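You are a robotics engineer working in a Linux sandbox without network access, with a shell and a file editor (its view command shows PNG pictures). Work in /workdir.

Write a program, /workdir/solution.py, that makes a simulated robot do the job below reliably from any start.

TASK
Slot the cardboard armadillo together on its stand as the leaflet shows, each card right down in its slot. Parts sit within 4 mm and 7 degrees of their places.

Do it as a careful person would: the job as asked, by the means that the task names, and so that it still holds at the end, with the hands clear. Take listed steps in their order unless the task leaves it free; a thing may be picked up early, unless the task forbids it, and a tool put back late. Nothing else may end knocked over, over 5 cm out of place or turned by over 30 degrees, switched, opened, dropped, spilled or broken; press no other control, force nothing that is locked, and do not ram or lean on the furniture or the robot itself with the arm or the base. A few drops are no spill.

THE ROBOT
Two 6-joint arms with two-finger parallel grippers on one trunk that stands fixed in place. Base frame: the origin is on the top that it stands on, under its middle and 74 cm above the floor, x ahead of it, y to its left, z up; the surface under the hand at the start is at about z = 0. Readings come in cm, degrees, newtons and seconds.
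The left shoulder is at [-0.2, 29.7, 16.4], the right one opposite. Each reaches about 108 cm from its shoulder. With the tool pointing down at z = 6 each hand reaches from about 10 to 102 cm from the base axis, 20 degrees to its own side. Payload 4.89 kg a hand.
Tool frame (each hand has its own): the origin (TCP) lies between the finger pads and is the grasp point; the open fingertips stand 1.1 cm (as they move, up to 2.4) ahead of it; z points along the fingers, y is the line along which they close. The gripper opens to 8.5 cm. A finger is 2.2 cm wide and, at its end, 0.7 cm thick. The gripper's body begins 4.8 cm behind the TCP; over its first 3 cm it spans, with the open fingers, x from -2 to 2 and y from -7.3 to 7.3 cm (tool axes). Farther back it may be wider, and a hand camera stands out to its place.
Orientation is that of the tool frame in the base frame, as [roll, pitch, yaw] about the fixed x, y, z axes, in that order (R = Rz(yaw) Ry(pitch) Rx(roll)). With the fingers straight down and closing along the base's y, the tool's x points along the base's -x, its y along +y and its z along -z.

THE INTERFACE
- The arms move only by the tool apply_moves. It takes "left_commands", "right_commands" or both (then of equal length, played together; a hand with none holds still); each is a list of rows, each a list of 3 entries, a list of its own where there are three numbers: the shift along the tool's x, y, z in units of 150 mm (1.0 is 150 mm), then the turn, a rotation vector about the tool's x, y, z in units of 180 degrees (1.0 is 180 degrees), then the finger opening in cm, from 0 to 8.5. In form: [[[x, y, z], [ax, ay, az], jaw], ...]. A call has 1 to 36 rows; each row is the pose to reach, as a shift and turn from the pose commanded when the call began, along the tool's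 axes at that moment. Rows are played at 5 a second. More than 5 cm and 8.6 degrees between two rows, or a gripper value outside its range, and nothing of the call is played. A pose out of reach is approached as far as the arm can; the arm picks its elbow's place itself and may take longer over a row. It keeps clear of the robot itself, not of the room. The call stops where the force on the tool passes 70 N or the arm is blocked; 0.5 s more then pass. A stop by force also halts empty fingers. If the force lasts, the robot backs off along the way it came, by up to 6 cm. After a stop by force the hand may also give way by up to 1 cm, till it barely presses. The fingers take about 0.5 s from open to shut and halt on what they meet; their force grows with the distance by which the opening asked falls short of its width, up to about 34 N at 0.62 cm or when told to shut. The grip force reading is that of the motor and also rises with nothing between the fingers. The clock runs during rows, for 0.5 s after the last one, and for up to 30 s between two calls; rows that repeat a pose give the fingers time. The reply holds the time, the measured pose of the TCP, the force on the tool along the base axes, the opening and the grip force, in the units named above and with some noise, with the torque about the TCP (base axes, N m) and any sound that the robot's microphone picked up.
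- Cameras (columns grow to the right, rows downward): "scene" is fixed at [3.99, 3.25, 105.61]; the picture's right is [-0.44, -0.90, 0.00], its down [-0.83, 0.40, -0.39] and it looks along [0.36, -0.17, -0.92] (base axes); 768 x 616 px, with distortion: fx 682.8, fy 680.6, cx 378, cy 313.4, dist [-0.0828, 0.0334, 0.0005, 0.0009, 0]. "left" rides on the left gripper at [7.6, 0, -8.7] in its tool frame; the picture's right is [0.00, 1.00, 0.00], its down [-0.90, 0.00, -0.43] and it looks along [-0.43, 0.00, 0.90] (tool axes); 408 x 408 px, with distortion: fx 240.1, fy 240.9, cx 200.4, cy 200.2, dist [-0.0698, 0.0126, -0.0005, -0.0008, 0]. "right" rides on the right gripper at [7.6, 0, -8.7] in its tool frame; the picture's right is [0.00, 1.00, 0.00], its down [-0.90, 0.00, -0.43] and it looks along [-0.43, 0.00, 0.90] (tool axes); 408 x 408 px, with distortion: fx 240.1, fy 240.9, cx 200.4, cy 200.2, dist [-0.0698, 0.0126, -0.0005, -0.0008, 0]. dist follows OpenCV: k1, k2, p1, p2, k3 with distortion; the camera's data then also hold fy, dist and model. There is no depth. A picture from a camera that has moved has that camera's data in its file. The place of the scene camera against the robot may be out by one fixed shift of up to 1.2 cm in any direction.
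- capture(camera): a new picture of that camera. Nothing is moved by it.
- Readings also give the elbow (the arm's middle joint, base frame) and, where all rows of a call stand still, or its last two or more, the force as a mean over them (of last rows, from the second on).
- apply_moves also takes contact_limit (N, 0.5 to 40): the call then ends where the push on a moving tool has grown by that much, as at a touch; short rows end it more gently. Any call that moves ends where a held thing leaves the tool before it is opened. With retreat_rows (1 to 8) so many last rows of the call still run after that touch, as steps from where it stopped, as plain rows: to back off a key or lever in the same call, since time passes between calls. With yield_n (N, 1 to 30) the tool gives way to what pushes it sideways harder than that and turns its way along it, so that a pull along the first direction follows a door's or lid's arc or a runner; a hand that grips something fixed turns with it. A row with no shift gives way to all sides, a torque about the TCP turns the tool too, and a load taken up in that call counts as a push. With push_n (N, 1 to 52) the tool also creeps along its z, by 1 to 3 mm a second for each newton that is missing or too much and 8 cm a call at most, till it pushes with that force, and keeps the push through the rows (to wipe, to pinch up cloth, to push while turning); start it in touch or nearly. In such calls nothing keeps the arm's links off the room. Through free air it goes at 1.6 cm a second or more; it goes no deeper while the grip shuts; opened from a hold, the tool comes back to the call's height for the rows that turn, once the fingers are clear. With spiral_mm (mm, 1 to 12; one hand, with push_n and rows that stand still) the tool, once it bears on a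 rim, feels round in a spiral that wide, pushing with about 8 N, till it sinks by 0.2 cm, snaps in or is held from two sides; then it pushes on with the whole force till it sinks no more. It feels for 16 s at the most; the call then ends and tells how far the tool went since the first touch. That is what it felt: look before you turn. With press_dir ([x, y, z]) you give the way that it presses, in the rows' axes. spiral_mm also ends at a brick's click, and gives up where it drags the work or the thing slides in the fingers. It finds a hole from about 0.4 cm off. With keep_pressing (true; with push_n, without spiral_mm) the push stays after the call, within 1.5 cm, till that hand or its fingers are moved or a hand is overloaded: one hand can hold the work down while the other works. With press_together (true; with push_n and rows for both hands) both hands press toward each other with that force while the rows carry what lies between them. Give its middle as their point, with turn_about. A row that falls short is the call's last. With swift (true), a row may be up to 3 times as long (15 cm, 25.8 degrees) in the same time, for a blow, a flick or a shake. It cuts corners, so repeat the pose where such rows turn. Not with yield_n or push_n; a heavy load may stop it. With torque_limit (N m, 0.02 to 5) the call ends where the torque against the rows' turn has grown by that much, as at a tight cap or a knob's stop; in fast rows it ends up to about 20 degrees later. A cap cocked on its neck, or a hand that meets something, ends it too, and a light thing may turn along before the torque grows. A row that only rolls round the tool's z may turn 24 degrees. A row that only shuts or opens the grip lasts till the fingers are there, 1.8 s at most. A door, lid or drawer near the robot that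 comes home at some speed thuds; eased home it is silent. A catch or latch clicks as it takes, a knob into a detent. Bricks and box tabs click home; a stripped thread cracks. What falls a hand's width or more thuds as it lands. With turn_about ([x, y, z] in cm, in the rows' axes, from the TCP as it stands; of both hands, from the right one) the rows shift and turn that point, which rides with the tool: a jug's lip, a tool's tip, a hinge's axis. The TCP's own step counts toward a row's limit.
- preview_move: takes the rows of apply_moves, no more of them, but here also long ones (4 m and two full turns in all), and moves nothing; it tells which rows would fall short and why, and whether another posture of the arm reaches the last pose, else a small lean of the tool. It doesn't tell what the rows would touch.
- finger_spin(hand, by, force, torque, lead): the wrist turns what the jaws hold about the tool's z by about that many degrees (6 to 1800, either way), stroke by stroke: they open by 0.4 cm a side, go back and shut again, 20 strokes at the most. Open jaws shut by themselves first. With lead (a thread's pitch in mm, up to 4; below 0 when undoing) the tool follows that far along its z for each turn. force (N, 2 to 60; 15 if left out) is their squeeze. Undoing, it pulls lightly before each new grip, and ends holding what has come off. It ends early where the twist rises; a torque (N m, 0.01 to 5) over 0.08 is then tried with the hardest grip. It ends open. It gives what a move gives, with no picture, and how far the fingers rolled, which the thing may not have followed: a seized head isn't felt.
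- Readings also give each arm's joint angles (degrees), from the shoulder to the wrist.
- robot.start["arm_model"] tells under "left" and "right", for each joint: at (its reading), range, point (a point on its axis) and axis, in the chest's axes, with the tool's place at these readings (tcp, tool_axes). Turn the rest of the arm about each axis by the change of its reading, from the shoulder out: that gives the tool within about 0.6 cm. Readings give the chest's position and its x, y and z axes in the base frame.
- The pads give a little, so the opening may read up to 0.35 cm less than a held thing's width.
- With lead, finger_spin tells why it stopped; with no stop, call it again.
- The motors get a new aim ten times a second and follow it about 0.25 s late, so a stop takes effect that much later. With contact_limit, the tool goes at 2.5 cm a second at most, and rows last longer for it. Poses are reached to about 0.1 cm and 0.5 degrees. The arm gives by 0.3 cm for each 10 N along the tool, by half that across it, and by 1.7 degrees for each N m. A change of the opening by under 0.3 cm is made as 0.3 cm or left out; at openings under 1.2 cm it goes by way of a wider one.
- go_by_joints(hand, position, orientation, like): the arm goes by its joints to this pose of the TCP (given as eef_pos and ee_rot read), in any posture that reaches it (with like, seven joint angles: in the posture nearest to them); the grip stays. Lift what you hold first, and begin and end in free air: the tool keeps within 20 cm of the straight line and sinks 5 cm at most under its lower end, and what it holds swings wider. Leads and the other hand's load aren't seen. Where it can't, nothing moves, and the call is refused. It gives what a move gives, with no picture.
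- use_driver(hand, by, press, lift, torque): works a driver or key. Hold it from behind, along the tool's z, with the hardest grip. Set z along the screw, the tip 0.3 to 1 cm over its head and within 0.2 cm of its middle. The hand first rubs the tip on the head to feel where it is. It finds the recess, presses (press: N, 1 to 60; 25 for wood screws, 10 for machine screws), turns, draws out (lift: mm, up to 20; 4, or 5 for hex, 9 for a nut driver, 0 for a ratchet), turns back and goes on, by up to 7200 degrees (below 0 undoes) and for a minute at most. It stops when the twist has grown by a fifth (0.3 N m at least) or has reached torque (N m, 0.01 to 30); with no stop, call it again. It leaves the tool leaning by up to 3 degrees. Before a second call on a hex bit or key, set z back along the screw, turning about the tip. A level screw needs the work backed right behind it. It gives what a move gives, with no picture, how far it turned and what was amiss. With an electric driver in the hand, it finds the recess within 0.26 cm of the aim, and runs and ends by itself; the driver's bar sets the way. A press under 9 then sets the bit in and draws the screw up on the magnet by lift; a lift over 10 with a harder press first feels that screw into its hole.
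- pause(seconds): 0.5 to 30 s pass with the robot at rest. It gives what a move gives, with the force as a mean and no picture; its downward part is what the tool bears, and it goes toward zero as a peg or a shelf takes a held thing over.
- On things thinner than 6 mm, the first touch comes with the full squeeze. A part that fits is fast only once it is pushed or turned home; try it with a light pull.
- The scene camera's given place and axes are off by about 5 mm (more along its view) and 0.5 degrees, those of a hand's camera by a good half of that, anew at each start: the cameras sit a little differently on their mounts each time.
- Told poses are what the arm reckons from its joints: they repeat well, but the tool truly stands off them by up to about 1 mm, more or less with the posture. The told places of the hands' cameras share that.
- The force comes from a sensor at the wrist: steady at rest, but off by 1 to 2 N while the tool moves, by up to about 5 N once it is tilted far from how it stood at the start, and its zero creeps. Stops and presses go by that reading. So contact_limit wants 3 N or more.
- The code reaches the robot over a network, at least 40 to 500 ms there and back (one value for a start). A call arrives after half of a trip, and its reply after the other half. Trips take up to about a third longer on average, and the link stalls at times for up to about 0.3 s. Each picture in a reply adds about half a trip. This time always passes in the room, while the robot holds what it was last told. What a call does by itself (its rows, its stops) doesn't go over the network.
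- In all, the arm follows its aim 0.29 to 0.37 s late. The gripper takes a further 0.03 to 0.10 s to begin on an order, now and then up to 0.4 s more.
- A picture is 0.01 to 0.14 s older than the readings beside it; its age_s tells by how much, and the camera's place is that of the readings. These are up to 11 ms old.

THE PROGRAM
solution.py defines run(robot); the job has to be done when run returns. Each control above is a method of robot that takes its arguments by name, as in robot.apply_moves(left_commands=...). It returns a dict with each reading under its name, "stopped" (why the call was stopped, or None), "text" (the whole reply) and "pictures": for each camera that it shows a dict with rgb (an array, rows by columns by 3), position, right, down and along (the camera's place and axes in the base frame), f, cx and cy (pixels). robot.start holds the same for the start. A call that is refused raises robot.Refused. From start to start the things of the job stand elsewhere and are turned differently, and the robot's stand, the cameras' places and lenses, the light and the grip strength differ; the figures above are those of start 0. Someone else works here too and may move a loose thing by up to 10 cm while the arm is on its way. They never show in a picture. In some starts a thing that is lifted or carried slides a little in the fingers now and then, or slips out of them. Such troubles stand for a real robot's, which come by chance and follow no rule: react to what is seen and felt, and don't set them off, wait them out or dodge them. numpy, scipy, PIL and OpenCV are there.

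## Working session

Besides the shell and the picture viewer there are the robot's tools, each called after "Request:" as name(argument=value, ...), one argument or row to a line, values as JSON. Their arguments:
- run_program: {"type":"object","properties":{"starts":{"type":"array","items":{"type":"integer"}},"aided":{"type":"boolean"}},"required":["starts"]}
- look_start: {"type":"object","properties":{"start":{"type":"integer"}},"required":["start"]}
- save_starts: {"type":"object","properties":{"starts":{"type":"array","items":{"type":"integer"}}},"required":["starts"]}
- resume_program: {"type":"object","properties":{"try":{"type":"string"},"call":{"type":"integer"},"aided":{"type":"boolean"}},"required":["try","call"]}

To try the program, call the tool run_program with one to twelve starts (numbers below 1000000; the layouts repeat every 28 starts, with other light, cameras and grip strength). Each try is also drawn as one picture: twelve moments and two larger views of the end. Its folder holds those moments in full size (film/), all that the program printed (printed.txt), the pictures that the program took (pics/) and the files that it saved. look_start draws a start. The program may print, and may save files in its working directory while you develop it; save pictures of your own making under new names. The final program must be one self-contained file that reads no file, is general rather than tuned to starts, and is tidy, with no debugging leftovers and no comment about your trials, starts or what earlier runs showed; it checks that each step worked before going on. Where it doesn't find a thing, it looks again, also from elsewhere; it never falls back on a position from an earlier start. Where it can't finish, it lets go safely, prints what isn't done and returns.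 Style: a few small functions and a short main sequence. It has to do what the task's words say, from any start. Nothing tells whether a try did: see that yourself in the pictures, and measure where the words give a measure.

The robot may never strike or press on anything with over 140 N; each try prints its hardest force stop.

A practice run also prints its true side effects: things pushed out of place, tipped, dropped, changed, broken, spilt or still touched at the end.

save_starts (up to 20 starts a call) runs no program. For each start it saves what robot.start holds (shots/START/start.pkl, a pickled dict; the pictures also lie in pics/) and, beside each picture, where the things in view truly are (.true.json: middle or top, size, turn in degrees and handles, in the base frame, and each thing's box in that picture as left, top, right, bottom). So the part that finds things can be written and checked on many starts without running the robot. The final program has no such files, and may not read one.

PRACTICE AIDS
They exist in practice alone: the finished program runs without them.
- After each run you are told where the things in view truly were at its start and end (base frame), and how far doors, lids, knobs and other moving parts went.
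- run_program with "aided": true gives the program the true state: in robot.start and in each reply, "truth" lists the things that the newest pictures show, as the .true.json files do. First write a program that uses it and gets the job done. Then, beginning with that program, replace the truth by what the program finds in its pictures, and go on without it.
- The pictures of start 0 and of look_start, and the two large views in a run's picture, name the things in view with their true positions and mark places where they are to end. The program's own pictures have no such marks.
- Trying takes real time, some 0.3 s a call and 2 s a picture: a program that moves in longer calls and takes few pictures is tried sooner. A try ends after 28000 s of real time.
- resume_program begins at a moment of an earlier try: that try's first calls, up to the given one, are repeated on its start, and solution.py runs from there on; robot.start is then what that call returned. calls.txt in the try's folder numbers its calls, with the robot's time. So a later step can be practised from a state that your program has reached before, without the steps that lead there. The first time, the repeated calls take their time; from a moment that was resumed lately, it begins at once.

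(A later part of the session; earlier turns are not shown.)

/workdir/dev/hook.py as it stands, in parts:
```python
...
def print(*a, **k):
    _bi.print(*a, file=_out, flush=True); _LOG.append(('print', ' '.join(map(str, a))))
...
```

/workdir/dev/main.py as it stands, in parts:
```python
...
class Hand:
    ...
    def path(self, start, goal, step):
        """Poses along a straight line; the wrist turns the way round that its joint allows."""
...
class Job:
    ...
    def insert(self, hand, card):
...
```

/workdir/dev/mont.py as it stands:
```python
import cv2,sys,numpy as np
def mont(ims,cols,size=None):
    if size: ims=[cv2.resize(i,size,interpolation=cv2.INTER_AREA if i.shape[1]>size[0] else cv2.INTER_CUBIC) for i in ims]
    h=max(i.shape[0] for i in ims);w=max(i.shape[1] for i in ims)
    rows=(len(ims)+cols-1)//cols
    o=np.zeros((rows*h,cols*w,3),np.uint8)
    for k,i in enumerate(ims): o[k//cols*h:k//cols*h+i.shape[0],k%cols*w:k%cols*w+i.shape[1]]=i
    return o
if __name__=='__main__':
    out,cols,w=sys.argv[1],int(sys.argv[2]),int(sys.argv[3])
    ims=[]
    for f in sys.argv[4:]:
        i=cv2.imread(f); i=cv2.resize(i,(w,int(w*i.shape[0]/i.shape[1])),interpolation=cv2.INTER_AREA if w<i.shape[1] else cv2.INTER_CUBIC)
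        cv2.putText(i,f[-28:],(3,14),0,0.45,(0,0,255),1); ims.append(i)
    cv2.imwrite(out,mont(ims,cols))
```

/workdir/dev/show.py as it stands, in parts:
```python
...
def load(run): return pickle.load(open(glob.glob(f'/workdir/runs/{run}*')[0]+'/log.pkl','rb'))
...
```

View /workdir/runs/018_start4/film.png

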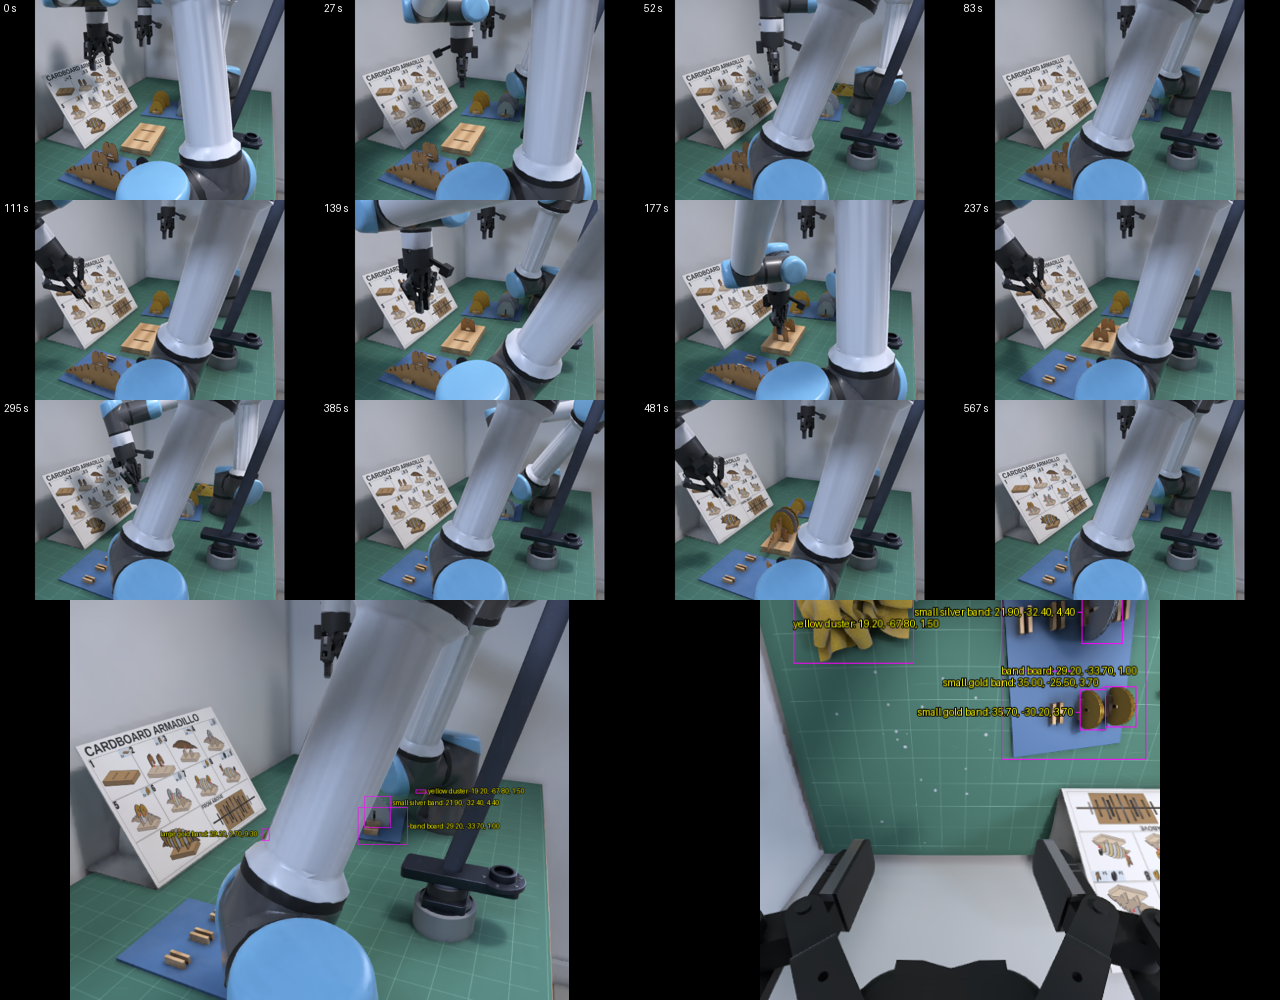

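```bash
cd /workdir && python3 - <<'E'
import sys; sys.path.insert(0,'/workdir/dev')
from show import *
L=load('018_start4'); st=L[0][1]
for h in('left','right'):
    m=st['arm_model'][h]; print(h, m if not isinstance(m,dict) else {k:v for k,v in m.items()})
print(st['chest position'])
n=0
for e in L:
    if e[0]=='call':
        n+=1
        if n in(194,): print(e[3]['text'])
import glob,json
for s in range(28):
    f=glob.glob(f'shots/{s}/start.pkl')
    T=json.load(open(glob.glob(f'shots/{s}/pics/*scene.true.json')[0])) if f else []
    T=T if isinstance(T,list) else T.get('things',T)
    D={t['name']:t for t in T}
    print(s,*['%s %s %d;'%(k[:6],D[k]['centre'][:2],D[k]['yaw']) if k in D else k[:6]+' -;' for k in('slotted stand','band board','body board','armadillo leaflet')])
E
```

```text
left {'at': [34.39, 14.29, 0.0, 83.33, 97.57, 90.0, 34.4], 'range': [[-170.0, 170.0], [-95.0, 112.0], [0.0, 0.0], [2.0, 164.0], [-66.0, 273.0], [-170.0, 170.0], [-175.0, 175.0]], 'point': [[6.0, 42.0, 0.0], [-1.79, 30.61, 0.0], [-1.79, 30.61, 0.0], [14.26, 35.5, 41.19], [46.33, 13.55, 35.99], [39.16, 3.07, 35.99], [47.4, -2.57, 25.98]], 'axis': [[0.0, 0.0, -1.0], [0.5648, 0.8253, 0.0], [0.0, 0.0, 0.0], [0.5648, 0.8253, 0.0], [-0.5648, -0.8253, 0.0], [0.8253, -0.5648, -0.0008], [0.0007, -0.0004, 1.0]], 'slides': [False, False, False, False, False, False, False], 'tcp': [47.39, -2.56, 11.78], 'tool_axes': [[-1.0, -0.0003, 0.0007], [-0.0003, 1.0, 0.0004], [-0.0007, 0.0004, -1.0]]}
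right {'at': [-26.27, -5.28, 0.0, 102.7, 97.44, 89.98, -26.28], 'range': [[-170.0, 170.0], [-95.0, 112.0], [0.0, 0.0], [2.0, 164.0], [-66.0, 273.0], [-170.0, 170.0], [-175.0, 175.0]], 'point': [[6.0, -42.0, 0.0], [12.11, -29.63, 0.0], [12.11, -29.63, 0.0], [2.8, -39.64, 42.32], [37.66, -56.85, 37.26], [43.28, -45.46, 37.26], [52.25, -49.89, 27.26]], 'axis': [[0.0, 0.0, 1.0], [0.4427, 0.8967, 0.0], [0.0, 0.0, 0.0], [0.4427, 0.8967, 0.0], [-0.4427, -0.8967, 0.0], [-0.8967, 0.4427, -0.0002], [0.0003, 0.0002, -1.0]], 'slides': [False, False, False, False, False, False, False], 'tcp': [52.26, -49.88, 13.05], 'tool_axes': [[-1.0, 0.0, -0.0003], [0.0, 1.0, 0.0002], [0.0003, 0.0002, -1.0]]}
[0.01, -0.0, 16.4]
time: 443.7
left_eef_pos: [24.49, -26.89, 14.43]
left_ee_rot: [179.7, -33.7, -170.9]
left_contact_force: [4.8, 6.9, -10.3]
left_torque: [0.02, -0.79, 0.06]
left_gripper_width: 0.52
left_grasp_force: 24.8
left_joint angles: [54.2, 37.9, 0.0, 70.7, 91.6, 60.4, 58.7]
left_elbow: [20.7, 20.5, 50.01]
left hand out of reach, approached as far as the arm can: row 2 (row 2: the arm would meet the other arm; short by 1.0 cm and 0.0 degrees)
right_eef_pos: [39.7, -52.07, 33.53]
right_ee_rot: [179.9, -0.1, 179.9]
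right_contact_force: [0.4, 0.4, 0.6]
right_torque: [-0.05, 0.07, -0.01]
right_gripper_width: 0.0
right_grasp_force: 21.5
right_joint angles: [-39.0, -22.9, 0.0, 109.7, 86.6, 90.0, -38.9]
right_elbow: [-6.41, -31.0, 55.52]
left joints allow a turn about the tool's z of: [0.0, -40.0]
the right upper arm leant on something, up to 26 N
chest position: [0.01, -0.0, 16.4]
chest axes: [[1.0, 0.0, 0.0], [0.0, 1.0, 0.0], [0.0, 0.0, 1.0]]
0 slotte [36.2, -6.2] 159; band b [34.0, -29.9] -98; body b -; armadi [61.0, -2.0] -90;
1 slotte [35.3, 0.9] 4; band b [39.4, -27.6] -92; body b [38.0, 25.0] -90; armadi [66.2, -1.8] -90;
2 slotte [35.4, -4.9] -53; band b [37.0, -35.1] -91; body b [38.0, 18.1] -94; armadi [66.0, -7.0] -90;
3 slotte [35.7, -17.6] -160; band b -; body b [38.0, 11.6] -89; armadi [66.0, -12.0] -90;
4 slotte [29.6, -2.1] 96; band b [29.2, -33.7] -81; body b [28.0, 20.0] -90; armadi [56.4, -8.3] -89;
5 slotte [41.9, -0.7] -33; band b [39.7, -25.5] -96; body b [37.9, 29.6] -89; armadi [66.0, 3.8] -89;
6 slotte [29.6, -6.1] -59; band b [33.6, -33.0] -92; body b [33.0, 20.0] -90; armadi [60.9, -2.7] -88;
7 slotte [35.9, 2.1] -174; band b [32.9, -30.9] -95; body b [32.7, 23.6] -92; armadi [60.2, 2.3] -91;
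8 slotte [39.3, -11.6] -19; band b [37.9, -33.6] -88; body b [37.6, 15.7] -93; armadi [66.2, -7.7] -89;
9 slotte [43.1, 2.6] 100; band b [38.0, -25.0] -90; body b [37.6, 29.5] -93; armadi [66.0, 3.0] -90;
10 slotte [38.3, -17.9] 37; band b [39.0, -40.6] -88; body b [38.0, 15.0] -90; armadi [66.7, -7.1] -90;
11 slotte [35.5, -7.3] -109; band b -; body b [33.0, 15.0] -90; armadi [61.4, -14.1] -90;
12 slotte [29.3, -3.9] 37; band b [35.5, -29.5] -90; body b [33.0, 25.0] -90; armadi [61.2, -2.6] -91;
13 slotte [29.5, 1.4] 160; band b [35.0, -29.9] -91; body b -; armadi [61.0, -2.0] -90;
14 slotte [34.6, -0.8] 123; band b [32.9, -28.3] -85; body b [32.9, 23.7] -93; armadi [61.0, -2.0] -90;
15 slotte [33.4, -14.3] -74; band b -; body b [32.7, 15.3] -92; armadi [61.0, -12.0] -90;
16 slotte [29.5, 0.8] -163; band b [27.9, -35.3] -88; body b -; armadi [55.1, -7.8] -91;
17 slotte [33.1, -4.9] 16; band b [35.3, -30.7] -88; body b -; armadi [60.6, 5.7] -88;
18 slotte [35.9, -4.6] 124; band b [37.4, -36.0] -90; body b [37.9, 20.3] -90; armadi [65.6, -0.5] -90;
19 slotte [29.5, -4.2] 161; band b [32.7, -29.1] -93; body b [33.0, 25.0] -90; armadi [61.0, -2.0] -90;
20 slotte [33.7, 2.5] -158; band b [33.5, -25.1] -89; body b [32.2, 27.4] -99; armadi [61.0, 4.1] -90;
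21 slotte [26.2, -8.8] -81; band b [29.6, -33.3] -92; body b [27.0, 18.8] -99; armadi [56.0, -7.0] -90;
22 slotte [34.3, -0.5] -88; band b [39.2, -24.5] -92; body b [38.0, 30.0] -90; armadi [66.4, 0.5] -89;
23 slotte [38.6, 0.7] 99; band b [34.2, -28.8] -87; body b [33.0, 25.0] -90; armadi [61.0, -2.0] -90;
24 slotte [28.9, -6.1] -124; band b [29.3, -32.4] -90; body b [28.0, 20.0] -90; armadi [56.0, -7.0] -90;
25 slotte [29.6, -6.6] -140; band b [29.6, -33.0] -83; body b [27.8, 20.2] -95; armadi [56.0, -7.0] -90;
26 slotte [31.2, -6.7] -160; band b -; body b [33.0, 25.0] -90; armadi [61.1, 4.0] -89;
27 slotte [34.5, -10.8] -6; band b [39.5, -35.0] -91; body b [38.0, 20.0] -90; armadi [65.0, -7.7] -90;
```

```bash
cd /workdir && python3 - <<'E'
import sys; sys.path.insert(0,'/workdir/dev')
from show import *
import re
for d in sorted(glob.glob('runs/01[78]*')):
    L=pickle.load(open(d+'/log.pkl','rb')); n=0; last={}
    for e in L:
        if e[0]!='call': continue
        n+=1; r=e[3]; w=[x for x in e[4] if x not in('play','<genexpr>','move')][:2]
        for l in r['text'].split('\n'):
            if 'leant' in l: print(d[5:],n,w,l[:90])
        if '018' in d and e[1]=='apply_moves':
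            for t in r['truth']:
                if t['name']=='slotted stand':
                    c=np.array(t['centre'][:2])
                    if 'S' in last and norm(c-last['S'])>0.2: print(d[5:],n,w,'stand moved',c-last['S'],r['left_contact_force'])
                    last['S']=c
                if 'band' in t['name'] and 'board' not in t['name'] and 8<t['centre'][2]<9.6 and 'S' in last and norm(np.array(t['centre'][:2])-last['S'])<9:
                    k=(t['name'],int(np.sign(np.round((np.array(t['centre'][:2])-last['S'])@(1,0.77))))); 
                    if k in last and abs((t['yaw']-last[k]+90)%180-90)>=2: print(d[5:],n,w,k,'turned',last[k],t['yaw'])
                    last[k]=t['yaw']
L=load('018_start1'); n=0
for e in L:
    if e[0]=='call':
        n+=1
        if e[3].get('stopped') and 'sank' in e[3]['stopped']: print(n,e[4][:4],{k:v for k,v in e[2].items() if 'comm' not in k},e[3]['time'],e[3]['stopped'])
for s in range(28): print(pickle.load(open(f'shots/{s}/start.pkl','rb'))['pictures']['scene']['position'],end=' ')
E
```

```text
017_start16 217 ['pick', 'fit'] the right upper arm leant on something, up to 16 N
018_start0 316 ['grip', 'press'] ('small gold band', -1) turned 157.0 161.0
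018_start0 317 ['press', 'insert'] ('small gold band', -1) turned 161.0 159.0
018_start1 85 ['lower', 'insert'] stand moved [ 0.1 -0.2] [-1.1, 7.1, 6.8]
018_start13 315 ['grip', 'press'] ('small gold band', -1) turned 159.0 161.0
018_start21 193 ['pick', 'fit'] the right upper arm leant on something, up to 8 N
018_start21 194 ['inspect', 'fit'] the right upper arm leant on something, up to 6 N
018_start21 194 ['inspect', 'fit'] ('large gold band', -1) turned -81.0 -79.0
018_start21 194 ['inspect', 'fit'] ('large silver band', 0) turned -80.0 -76.0
018_start21 211 ['go_home', 'withdraw'] ('small silver band', 1) turned -81.0 -79.0
018_start3 61 ['lower', 'insert'] stand moved [0.3 0.2] [-5.4, 0.5, 6.9]
018_start3 287 ['grip', 'press'] ('small gold band', -1) turned 19.0 17.0
018_start4 84 ['lower', 'insert'] stand moved [-0.2  0.1] [3.4, -2.1, 5.4]
018_start4 194 ['pick', 'fit'] the right upper arm leant on something, up to 26 N
018_start4 195 ['inspect', 'fit'] the right upper arm leant on something, up to 12 N
018_start4 195 ['inspect', 'fit'] ('large gold band', -1) turned -85.0 -81.0
018_start4 201 ['insert', 'fit'] the left wrist leant on something, up to 34 N
018_start4 202 ['go_home', 'withdraw'] the left wrist leant on something, up to 5 N
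018_start4 209 ['insert', 'fit'] the left wrist leant on something, up to 30 N
018_start4 210 ['go_home', 'withdraw'] the left wrist leant on something, up to 8 N
018_start4 217 ['insert', 'fit'] the left forearm leant on something, up to 57 N
018_start4 225 ['insert', 'fit'] the left forearm leant on something, up to 36 N
018_start4 226 ['go_home', 'withdraw'] the left forearm leant on something, up to 13 N
018_start4 233 ['insert', 'fit'] the left forearm leant on something, up to 46 N
[  3.99   3.25 105.61] [-0.15 63.93 62.48] [ 4.54 60.64 58.02] [-0.41 91.94 54.59] [-5.92 69.21 48.05] [ 11.84  27.89 100.95] [ -0.92 -16.8   96.92] [-67.19 211.08 150.51] [16.73 61.26 59.16] [-0.15 71.05 61.88] [19.72 57.44 64.81] [  4.67  -0.25 108.12] [ 9.09 76.02 54.79] [13.7  63.3  67.05] [  2.87   5.91 106.87] [-9.21 20.09 96.2 ] [-6.23  2.87 97.78] [-55.36 151.49 132.41] [ -3.5  -72.16  72.1 ] [  1.94   0.34 104.85] [ -0.59   3.86 105.3 ] [  6.32 -18.13 100.26] [ 14.49  -2.9  103.94] [  7.19   1.4  106.66] [ 4.34 69.07 55.28] [ -0.9   -7.62 104.5 ] [  6.26   8.9  110.05] [ 12.11  -3.16 106.03] 
```

```bash
cd /workdir; ls; ls dev; wc -l dev/*.py
```

```text
dev
pics
runs
shots
solution.py
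start0
view
arm.py
avg.py
base.py
hook.py
main.py
main_v1.py
mk.sh
mont.py
rep.py
see.py
show.py
slides.py
t_band.py
t_cal.py
t_cal2.py
t_cmd.py
t_col.py
t_edge.py
t_leg.py
t_st2.py
t_stand.py
track.py
vis.py
   61 dev/arm.py
   26 dev/avg.py
   50 dev/base.py
   35 dev/hook.py
  570 dev/main.py
  492 dev/main_v1.py
   15 dev/mont.py
   24 dev/rep.py
  159 dev/see.py
   33 dev/show.py
   25 dev/slides.py
   18 dev/t_band.py
   17 dev/t_cal.py
   11 dev/t_cal2.py
   24 dev/t_cmd.py
   30 dev/t_col.py
   25 dev/t_edge.py
   17 dev/t_leg.py
   15 dev/t_st2.py
   21 dev/t_stand.py
   12 dev/track.py
   20 dev/vis.py
 1700 total
```

```bash
cd /workdir; sed -n 1,420p dev/main.py
```

```text
"""Slots the cardboard armadillo together. Lengths are in cm, angles in degrees, poses are 4x4 matrices."""
import copy
from collections import namedtuple

import cv2
import numpy as np
from numpy.linalg import inv, norm
from scipy.optimize import least_squares
from scipy.spatial.transform import Rotation as Rot


class Failed(Exception):
    """The job cannot go on."""


class Setback(Exception):
    """This go went wrong, but another one may work."""


# ---------------------------------------------------------------- geometry

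def frame(at=(0, 0, 0), turn=(0, 0, 0)):
    pose = np.eye(4)
    pose[:3, :3] = Rot.from_rotvec(np.array(turn, float), degrees=True).as_matrix()
    pose[:3, 3] = at
    return pose


def place(pose, points):
    return points @ pose[:3, :3].T + pose[:3, 3]


def moved(pose, dofs, amounts):
    full = np.zeros(6)
    full[list(dofs)] = amounts
    return pose @ frame(full[:3], full[3:])


def apart(a, b):
    return norm(a[:3, 3] - b[:3, 3])


def raised(pose, by):
    return frame((0, 0, by)) @ pose


def at_height(pose, z):
    return raised(pose, z - pose[2, 3])


def upright(at, yaw=0.0, lean=0.0, roll=0.0):
    """Tool pose pointing down; its camera looks toward yaw, and the fingers tip that way by lean."""
    return frame(at, (0, 0, yaw)) @ frame(turn=(roll, 0, 0)) @ frame(turn=(0, 180 - lean, 0))


def heading(pose, centre=0.0):
    return (np.degrees(np.arctan2(-pose[0, 1], pose[1, 1])) - centre + 180) % 360 - 180 + centre


HALF_TURN = frame(turn=(0, 0, 180))
FLAT, IN_PLANE = (0, 1, 5), (0, 2, 4)


# ---------------------------------------------------------------- the kit

class Shape:
    """A flat outline with a thickness, kept as points with outward normals."""

    def __init__(self, corners, axes, thickness, step, holes=()):
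        plane = np.eye(3)[list(axes)]
        self.half = np.cross(*plane) * thickness / 2
        points, normals, rims = [], [], []
        for k, ring in enumerate(map(np.array, (corners, *holes))):
            for a, b in zip(ring, np.roll(ring, -1, 0)):
                n = round(norm(b - a) / step)
                points += [(a + (i + 0.5) / n * (b - a)) @ plane for i in range(n)]
                normals += [np.array([b[1] - a[1], a[0] - b[0]]) @ plane / norm(b - a)] * n
                rims += [k > 0] * n
        self.points, self.normals, self.rims = map(np.array, (points, normals, rims))

    def part(self, keep):
        part = copy.copy(self)
        part.points, part.normals, part.rims = self.points[keep], self.normals[keep], self.rims[keep]
        return part

    def walls(self, pose, eye):
        """At which points the side wall shows from eye."""
        return (((place(inv(pose), eye) - self.points) * self.normals).sum(1) > 0) & ~self.rims

    def outline(self, pose, eye):
        """The silhouette as seen from eye: of each edge the near or the far rim."""
        near = self.half * np.sign(place(inv(pose), eye) @ self.half)
        return self.points + near * np.where(self.walls(pose, eye), -1, 1)[:, None]


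def box(w, h, x=0.0, y=0.0):
    return [(x - w / 2, y - h / 2), (x + w / 2, y - h / 2), (x + w / 2, y + h / 2), (x - w / 2, y + h / 2)]


def mirrored(right):
    return Shape(right + [(-u, z) for u, z in right[::-1]], (0, 2), 0.5, 0.25)


def slotted(slot, flank):
    return mirrored([(0.3, slot), (0.3, 0)] + flank)


def dome(width, height, slot):
    arc = [(width / 2 * np.cos(a), 1.2 + (height - 1.2) * np.sin(a)) for a in np.radians(np.arange(0, 90, 11))]
    return slotted(slot, [(width / 2 - 0.28, 0)] + arc)


def notch(s, right, floor, left):
    return [(s + 0.45, right), (s + 0.3, right - 0.4), (s + 0.3, floor), (s - 0.3, floor), (s - 0.3, left - 0.4), (s - 0.45, left)]


STAND = Shape(box(19, 11), (0, 1), 2.4, 0.5, [box(0.6, 6, x)[::-1] for x in (-3.9, 3.9)])
BASES = {'stand': STAND, 'body board': Shape(box(31, 18), (0, 1), 0.6, 1.0), 'band board': Shape(box(28, 20), (0, 1), 0.6, 1.0)}
LEG = mirrored([(0.05, 2.9), (0.8, 2.55), (1.2, 1.8), (1.2, 0), (2.9, 0), (2.9, 3.9), (2.4, 6), (1.6, 6.8), (0.3, 6.8), (0.3, 5)])
BODY = Shape([(-14.9, 0.1), (-11, 0.7), (-8.4, 0), (-4.2, 0), (-4.2, 1.4), (-3.6, 1.4), (-3.6, 0), (3.6, 0), (3.6, 1.4), (4.2, 1.4),
              (4.2, 0), (8.8, 0), (11.1, 1.1), (14.4, 0.75), (14.8, 1.15), (12.6, 2.97), *notch(10.4, 4.05, 2.7, 4.2), (9.5, 4.3),
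              *notch(7.8, 5.25, 3.7, 5.7), (6.3, 6.2), *notch(5.2, 6.4, 4.8, 6.7), *notch(2.6, 7.05, 5.4, 7.2), *notch(0, 7.35, 5.6, 7.35),
              *notch(-2.6, 7.2, 5.4, 7.05), *notch(-5.2, 6.7, 4.8, 6.4), (-6.3, 6.2), *notch(-7.8, 5.7, 3.7, 5.25), (-8.5, 5.0),
              (-9.4, 3.7), *notch(-10.4, 3.55, 2.1, 3.25), (-13.3, 1.9)], (0, 2), 0.5, 0.25)
LARGE_SILVER, LARGE_GOLD = dome(10.4, 8.7, 5.2), dome(9.2, 8.3, 4.8)
SMALL_SILVER, SMALL_GOLD = dome(7.8, 7.5, 4.0), dome(6.2, 6.2, 2.7)
TAIL = slotted(1.45, [(1.1, 0), (1.85, 0.9), (2.2, 2.1), (1.9, 3.4), (1.1, 4.2), (0.1, 4.6)])
EARS = slotted(1.45, [(1.5, 0), (1.95, 1.35), (1.75, 3.2), (2.4, 4.75), (2.2, 6.55), (1.1, 5.35), (0.1, 4.5)])
PADS = Shape(box(2.2, 3.6, 0, 0.6), (0, 2), 1.9, 0.15)
PADS = PADS.part(PADS.points[:, 2] > -1.1)
TIP = 2.4

# holder: its place on the board; bite: where the fingertips sit on it; s, z: its foot's place along and over the stand;
# lead: how far over that place it first meets the work
Card = namedtuple('Card', 'name shape board holder bite s z lead')


def steps(head_left):
    """The cards in the leaflet's order; s counts toward the head."""
    left = 1 if head_left else -1
    return [Card('first leg card', LEG, 'body board', (6, -5.5), (0, 3.2), 3.9, 1.0, 1.4),
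            Card('second leg card', LEG, 'body board', (6, 0), (0, 3.2), -3.9, 1.0, 1.4),
            Card('body card', BODY, 'body board', (0, 6), (0, 3.2), 0, 4.6, 3.2),
            Card('large silver band', LARGE_SILVER, 'band board', (-7, -2.4), (2.0, 4.4), 0, 5.0, 7.0),
            Card('first large gold band', LARGE_GOLD, 'band board', (7, -2.4), (2.0, 4.7), 2.6, 5.2, 6.7),
            Card('second large gold band', LARGE_GOLD, 'band board', (-7, -7.2), (2.0, 4.7), -2.6, 5.2, 6.7),
            Card('first small silver band', SMALL_SILVER, 'band board', (-7, 7.2), (1.9, 4.2), 5.2 * left, 5.4, 5.9),
            Card('second small silver band', SMALL_SILVER, 'band board', (-7, 2.4), (1.9, 4.2), -5.2 * left, 5.4, 5.9),
            Card('first small gold band', SMALL_GOLD, 'band board', (7, 7.2), (1.8, 3.3), 7.8 * left, 5.6, 4.7),
            Card('second small gold band', SMALL_GOLD, 'band board', (7, 2.4), (1.8, 3.3), -7.8 * left, 5.6, 4.7),
            Card('tail ring', TAIL, 'body board', (-6, -5.5), (1.7, 2.4), -10.4, 5.25, 2.9),
            Card('ear card', EARS, 'body board', (-6, 0), (1.7, 2.4), 10.4, 5.85, 3.0)]


# ---------------------------------------------------------------- seeing

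class View:
    """A picture with its camera, and masks of the colours that matter."""

    def __init__(self, pic, fix):
        self.pic = pic
        axes = Rot.from_matrix(np.column_stack([pic['right'], pic['down'], pic['along']]))
        self.told = frame(pic['position'], axes.as_rotvec(degrees=True))
        self.pose = self.told @ fix
        self.rgb = cv2.GaussianBlur(pic['rgb'].astype(np.float32), (0, 0), 0.7)
        tint = np.log((self.rgb[..., ::2] + 12) / (self.rgb[..., 1:2] + 12))
        green = (tint[..., 0] < -0.15) & (tint[..., 1] < 0.08)
        tint -= np.median(tint[green], 0) if green.mean() > 0.02 else (-0.39, -0.09)
        self.mat = np.float32(norm(tint, axis=2) < 0.16)
        self.blue = np.float32(norm(tint - (0.15, 0.36), axis=2) < 0.16)
        self.warm = np.float32(tint[..., 0] > 0.27)
        self.ground = np.maximum(self.mat, self.blue)

    def project(self, points, camera=None):
        q = place(inv(self.pose if camera is None else camera), points)
        x, y = np.moveaxis(np.clip(q[..., :2] / np.maximum(q[..., 2:], 1e-3), -1.5, 1.5), -1, 0)
        k1, k2, p1, p2, k3 = self.pic['dist']
        r = x * x + y * y
        g = 1 + r * (k1 + r * (k2 + r * k3))
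        return np.stack([self.pic['f'] * (x * g + 2 * p1 * x * y + p2 * (r + 2 * x * x)) + self.pic['cx'],
                         self.pic['fy'] * (y * g + 2 * p2 * x * y + p1 * (r + 2 * y * y)) + self.pic['cy']], -1)


def sample(image, pixels):
    return cv2.remap(image, pixels.astype(np.float32), None, cv2.INTER_LINEAR,
                     borderMode=cv2.BORDER_CONSTANT, borderValue=(np.nan,) * 4)


def search(view, shape, pose, masks, dofs, span, step, swing, tick):
    """The pose on a grid that best has masks[0] inside the outline and masks[1] outside."""
    shifts = np.arange(-round(span / step), round(span / step) + 1) * step
    grid = np.zeros((len(shifts) ** 2, 3))
    grid[:, dofs[:2]] = np.dstack(np.meshgrid(shifts, shifts)).reshape(-1, 2)
    grid = grid[np.argsort(norm(grid, axis=1))]
    every, middle = max(1, len(shape.points) // 70), shape.points.mean(0)
    best = -1, pose
    for angle in sorted(np.arange(-round(swing / tick), round(swing / tick) + 1) * tick, key=abs):
        turn = frame(middle, np.eye(3)[dofs[2] - 3] * angle) @ frame(-middle)
        points = shape.outline(pose @ turn, view.pose[:3, 3])
        inner, outer = (sample(mask, view.project(place(pose, place(turn, (points + shape.normals * d)[::every]) + grid[:, None])))
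                        for mask, d in zip(masks, (-step, step)))
        score = np.nan_to_num(inner * outer).mean(1)
        if score.max() > best[0]:
            best = score.max(), pose @ frame(grid[score.argmax()]) @ turn
    return best


def match(view, shape, pose, reach):
    """Outline points, the strongest edge within reach pixels of each, its direction and its weight."""
    if shape is STAND:
        shape = shape.part(~shape.walls(pose, view.pose[:3, 3]))
    points = shape.outline(pose, view.pose[:3, 3])
    pixels = view.project(place(pose, points))
    ahead, out = (view.project(place(pose, points + d * 0.01)) - pixels for d in (np.cross(shape.normals, shape.half), shape.normals))
    normals = ahead[:, ::-1] * (1, -1) / (norm(ahead, axis=1)[:, None] + 1e-12)
    normals *= np.sign((normals * out).sum(1))[:, None]
    offsets = np.arange(-reach - 1, reach + 1.1, 0.5)
    profile = sample(view.rgb, pixels[:, None] + offsets[:, None] * normals[:, None])
    slope = np.nan_to_num(norm(profile[:, 2:] - profile[:, :-2], axis=2))
    before, here, after = slope[:, :-2], slope[:, 1:-1], slope[:, 2:]
    peaks = here * ((here >= before) & (here > after)) / (1 + (offsets[2:-2] / reach) ** 2)
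    i = np.flatnonzero(peaks.max(1) > 4)
    k = peaks.argmax(1)[i]
    offset = offsets[2:-2][k] + 0.25 * (after[i, k] - before[i, k]) / (2 * here[i, k] - before[i, k] - after[i, k])
    return points[i], pixels[i] + offset[:, None] * normals[i], normals[i], np.minimum(here[i, k] / 20, 1)


def misses(view, found, pose, camera=None):
    points, pixels, normals, _ = found
    return ((pixels - view.project(place(pose, points), camera)) * normals).sum(1)


def refine(view, shape, pose, dofs, reaches=(5, 3, 2), stiff=0.3):
    """Fits the outline to the picture's edges; gives the pose and the share of the outline that is matched."""
    for reach in reaches:
        found = match(view, shape, pose, reach)
        fit = least_squares(lambda x: np.r_[misses(view, found, moved(pose, dofs, x)) * found[3], x * stiff],
                            np.zeros(len(dofs)), loss='cauchy', f_scale=reach / 5)
        pose = moved(pose, dofs, fit.x)
    return pose, (np.abs(misses(view, found, pose)) < 1).sum() / len(shape.points)


def locate(view, shape, guess, span, swing):
    """Pose of the stand or a board, or None."""
    masks = (view.warm, view.ground) if shape is STAND else (view.blue, view.mat)
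    _, pose = search(view, shape, guess, masks, FLAT, span, 1.0, swing, 6)
    score, pose = search(view, shape, pose, masks, FLAT, 1.5, 0.3, 6, 1.5)
    pose, share = refine(view, shape, pose, FLAT)
    d = inv(guess) @ pose
    print('  locate %d score %.2f share %.2f' % (len(shape.points), score, share), d[:2, 3].round(2), round(heading(d), 2))
    return pose if score > 0.25 and share > 0.25 else None


def locate_card(view, shape, guess):
    """Pose of a card that is held up against the mat and may have slid in its plane, or None."""
    masks = 1 - view.ground, view.ground
    guesses = guess, search(view, shape, guess, masks, IN_PLANE, 4, 0.4, 90, 5)[1]
    guesses = [search(view, shape, pose, masks, IN_PLANE, 0.6, 0.15, 6, 1.5)[1] for pose in guesses]
    pose, share = max((refine(view, shape, pose, IN_PLANE, (4, 2)) for pose in guesses), key=lambda fit: fit[1])
    d = inv(guess) @ pose
    print('  held share %.2f' % share, d[[0, 2], 3].round(2), round(np.degrees(np.arctan2(d[0, 2], d[2, 2])), 1))
    return pose if share > 0.5 else None


def calibrate(views, stand):
    """The camera's true place on its hand, from several views of the stand; None if they disagree."""
    poses = [search(view, STAND, stand, (view.warm, view.ground), FLAT, 2, 0.3, 3, 1.5)[1] for view in views]
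    poses = [refine(view, STAND, pose, FLAT)[0] for view, pose in zip(views, poses)]
    x = np.zeros(10)
    for scale in (1.5, 0.6, 0.35, 0.35):
        found = [match(view, STAND, pose, 3) for view, pose in zip(views, poses)]

        def residuals(x):
            fix, pose = frame(x[:3], x[3:6]), moved(stand, FLAT, x[6:9])
            return np.concatenate([(misses(v, f, pose, v.told @ fix) - x[9]) * f[3] for v, f in zip(views, found)] + [x[:6] * 0.5])

        x = least_squares(residuals, x, loss='cauchy', f_scale=scale).x
        poses = [moved(stand, FLAT, x[6:9])] * len(views)
        for view in views:
            view.pose = view.told @ frame(x[:3], x[3:6])
    shares = [(np.abs(misses(v, f, poses[0])) < 1).sum() / len(STAND.points) for v, f in zip(views, found)]
    print('cal', x.round(2), np.round(shares, 2))
    return frame(x[:3], x[3:6]) if min(shares) > 0.35 else None


# ---------------------------------------------------------------- moving

class Hand:
    reading = None

    def __init__(self, robot, name, side):
        self.robot, self.name, self.side = robot, name, side
        self.jaw, self.fix, self.held, self.centre = 8.5, np.eye(4), None, -35 * side
        self.home = upright((40, 52 * side, 34))

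    def read(self, what):
        return Hand.reading[f'{self.name}_{what}']

    @property
    def pose(self):
        return frame(self.read('eef_pos'), Rot.from_euler('xyz', self.read('ee_rot'), degrees=True).as_rotvec(degrees=True))

    def twist(self, pose):
        return abs(heading(pose, self.centre) - self.centre)

    def path(self, start, goal, step):
        """Poses along a straight line; the wrist turns the way round that its joint allows."""
        yaws = [heading(pose, self.centre) for pose in (start, goal)]
        tilts = [frame(turn=(0, 0, -yaw)) @ pose for yaw, pose in zip(yaws, (start, goal))]
        tilt = Rot.from_matrix((inv(tilts[0]) @ tilts[1])[:3, :3]).as_rotvec(degrees=True)
        shift, yaw = goal[:3, 3] - start[:3, 3], yaws[1] - yaws[0]
        n = int(max(norm(shift) / step, (abs(yaw) + norm(tilt)) / 8)) + 1
        return [frame(shift * t) @ start @ frame(turn=start[2, :3] * yaw * t) @ frame(turn=tilt * t) for t in np.arange(1, n + 1) / n]

    def rows(self, poses):
        steps = [inv(self.pose) @ pose for pose in poses]
        return {self.name + '_commands': [[(s[:3, 3] / 15).tolist(), (Rot.from_matrix(s[:3, :3]).as_rotvec() / np.pi).tolist(), self.jaw]
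                                          for s in steps]}

    def reaches(self, *poses):
        return 'fall short' not in self.robot.preview_move(**self.rows(poses))['text']

    def play(self, poses, **limits):
        """One call; False if a touch ended it."""
        Hand.reading = self.robot.apply_moves(**self.rows(poses), **limits)
        if self.held is not None and not self.holds():
            self.held = None
            raise Setback('it slipped out of the fingers')
        if Hand.reading['stopped'] and not limits:
            raise Setback(Hand.reading['stopped'])
        return not Hand.reading['stopped']

    def move(self, *goals, step=4.0, **limits):
        """Goes through the poses; True if it got to the last one."""
        poses = [self.pose]
        for goal in goals:
            poses += self.path(poses[-1], goal, step)
        poses = poses[1:] + poses[-1:]
        return all(self.play(poses[k:k + 36], **limits) for k in range(0, len(poses), 36)) and apart(self.pose, goals[-1]) < 0.4

    def push_down(self, goal, force):
        """Goes slowly down to just under goal; gives how far over it the hand was stopped."""
        self.move(raised(goal, -0.5), step=0.3, contact_limit=force)
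        return self.pose[2, 3] - goal[2, 3]

    def grip(self, opening):
        self.jaw, self.held = opening, None
        self.play([self.pose] * 3)

    def holds(self):
        return self.jaw == 0 and 0.3 < self.read('gripper_width') < 0.8

    def go_home(self):
        if apart(self.pose, self.home) > 1:
            self.move(at_height(self.pose, max(self.pose[2, 3], 25)), self.home)

    def look(self):
        return View(self.robot.capture(camera=self.name)['pictures'][self.name], self.fix)


# ---------------------------------------------------------------- the job

class Job:
    def __init__(self, robot):
        Hand.reading = robot.start
        self.left, self.right = self.hands = Hand(robot, 'left', 1), Hand(robot, 'right', -1)
        self.places, self.mount = {}, None

    def other(self, hand):
        return self.right if hand is self.left else self.left

    @property
    def body(self):
        return self.places['stand'] @ self.mount

    def scan(self, hand, name, guess):
        """Looks for the stand or a board in the part of the table round guess."""
        for aside, yaw in ((0, 0), (0, -60 * hand.side), (10, 0), (-10, 0)):
            hand.move(upright(guess[:3, 3] * (1, 1, 0) + (0, aside, 35), yaw))
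            pose = locate(hand.look(), BASES[name], guess, 22, 90 if name == 'stand' else 42)
            if pose is not None:
                return pose
        raise Failed(f'the {name} is nowhere to be seen')

    def find(self, hand, name, yaw, height=26):
        """Measures the stand or a board from right over it, following it if it has been moved."""
        for _ in range(4):
            last = self.places[name]
            hand.move(upright((*last[:2, 3], height), yaw) @ frame((-3, 0, 0)))
            pose = locate(hand.look(), BASES[name], last, 12, 24)
            self.places[name] = self.scan(hand, name, last) if pose is None else pose
            if pose is not None and apart(pose, last) < 2:
                return pose
        raise Failed(f'the {name} cannot be measured')

    def calibrate(self, hand):
        for _ in range(3):
            stand, views = self.find(hand, 'stand', hand.centre), []
            for yaw, z, aside in ((0, 24, 9), (0, 24, -9), (-120, 24, 0), (-120, 14, 0), (-30, 14, 0), (60, 14, 0), (130, 14, 0)):
                hand.move(upright((*stand[:2, 3], z), hand.centre + yaw) @ frame((0, aside, 0)))
                views.append(hand.look())
            fix = calibrate(views, stand)
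            if fix is not None:
                hand.fix = fix
                return
        raise Failed(f'the {hand.name} camera gives no steady view of the stand')

    def survey(self):
        for hand in self.hands:
            hand.move(at_height(hand.pose, 35), hand.home)
        for hand, name, y in ((self.left, 'body board', 20), (self.right, 'band board', -30)):
            self.places[name] = self.scan(hand, name, frame((33, y, 0.3)))
            if hand is self.left:
                self.places['stand'] = self.scan(hand, 'stand', frame((35, -6, 1.2)))
            self.calibrate(hand)
            hand.go_home()

    def pick(self, hand, card):
        hand.jaw = 2.0
        rest = self.find(hand, card.board, heading(self.places[card.board]), 24) @ frame((*card.holder, 0.3))
```

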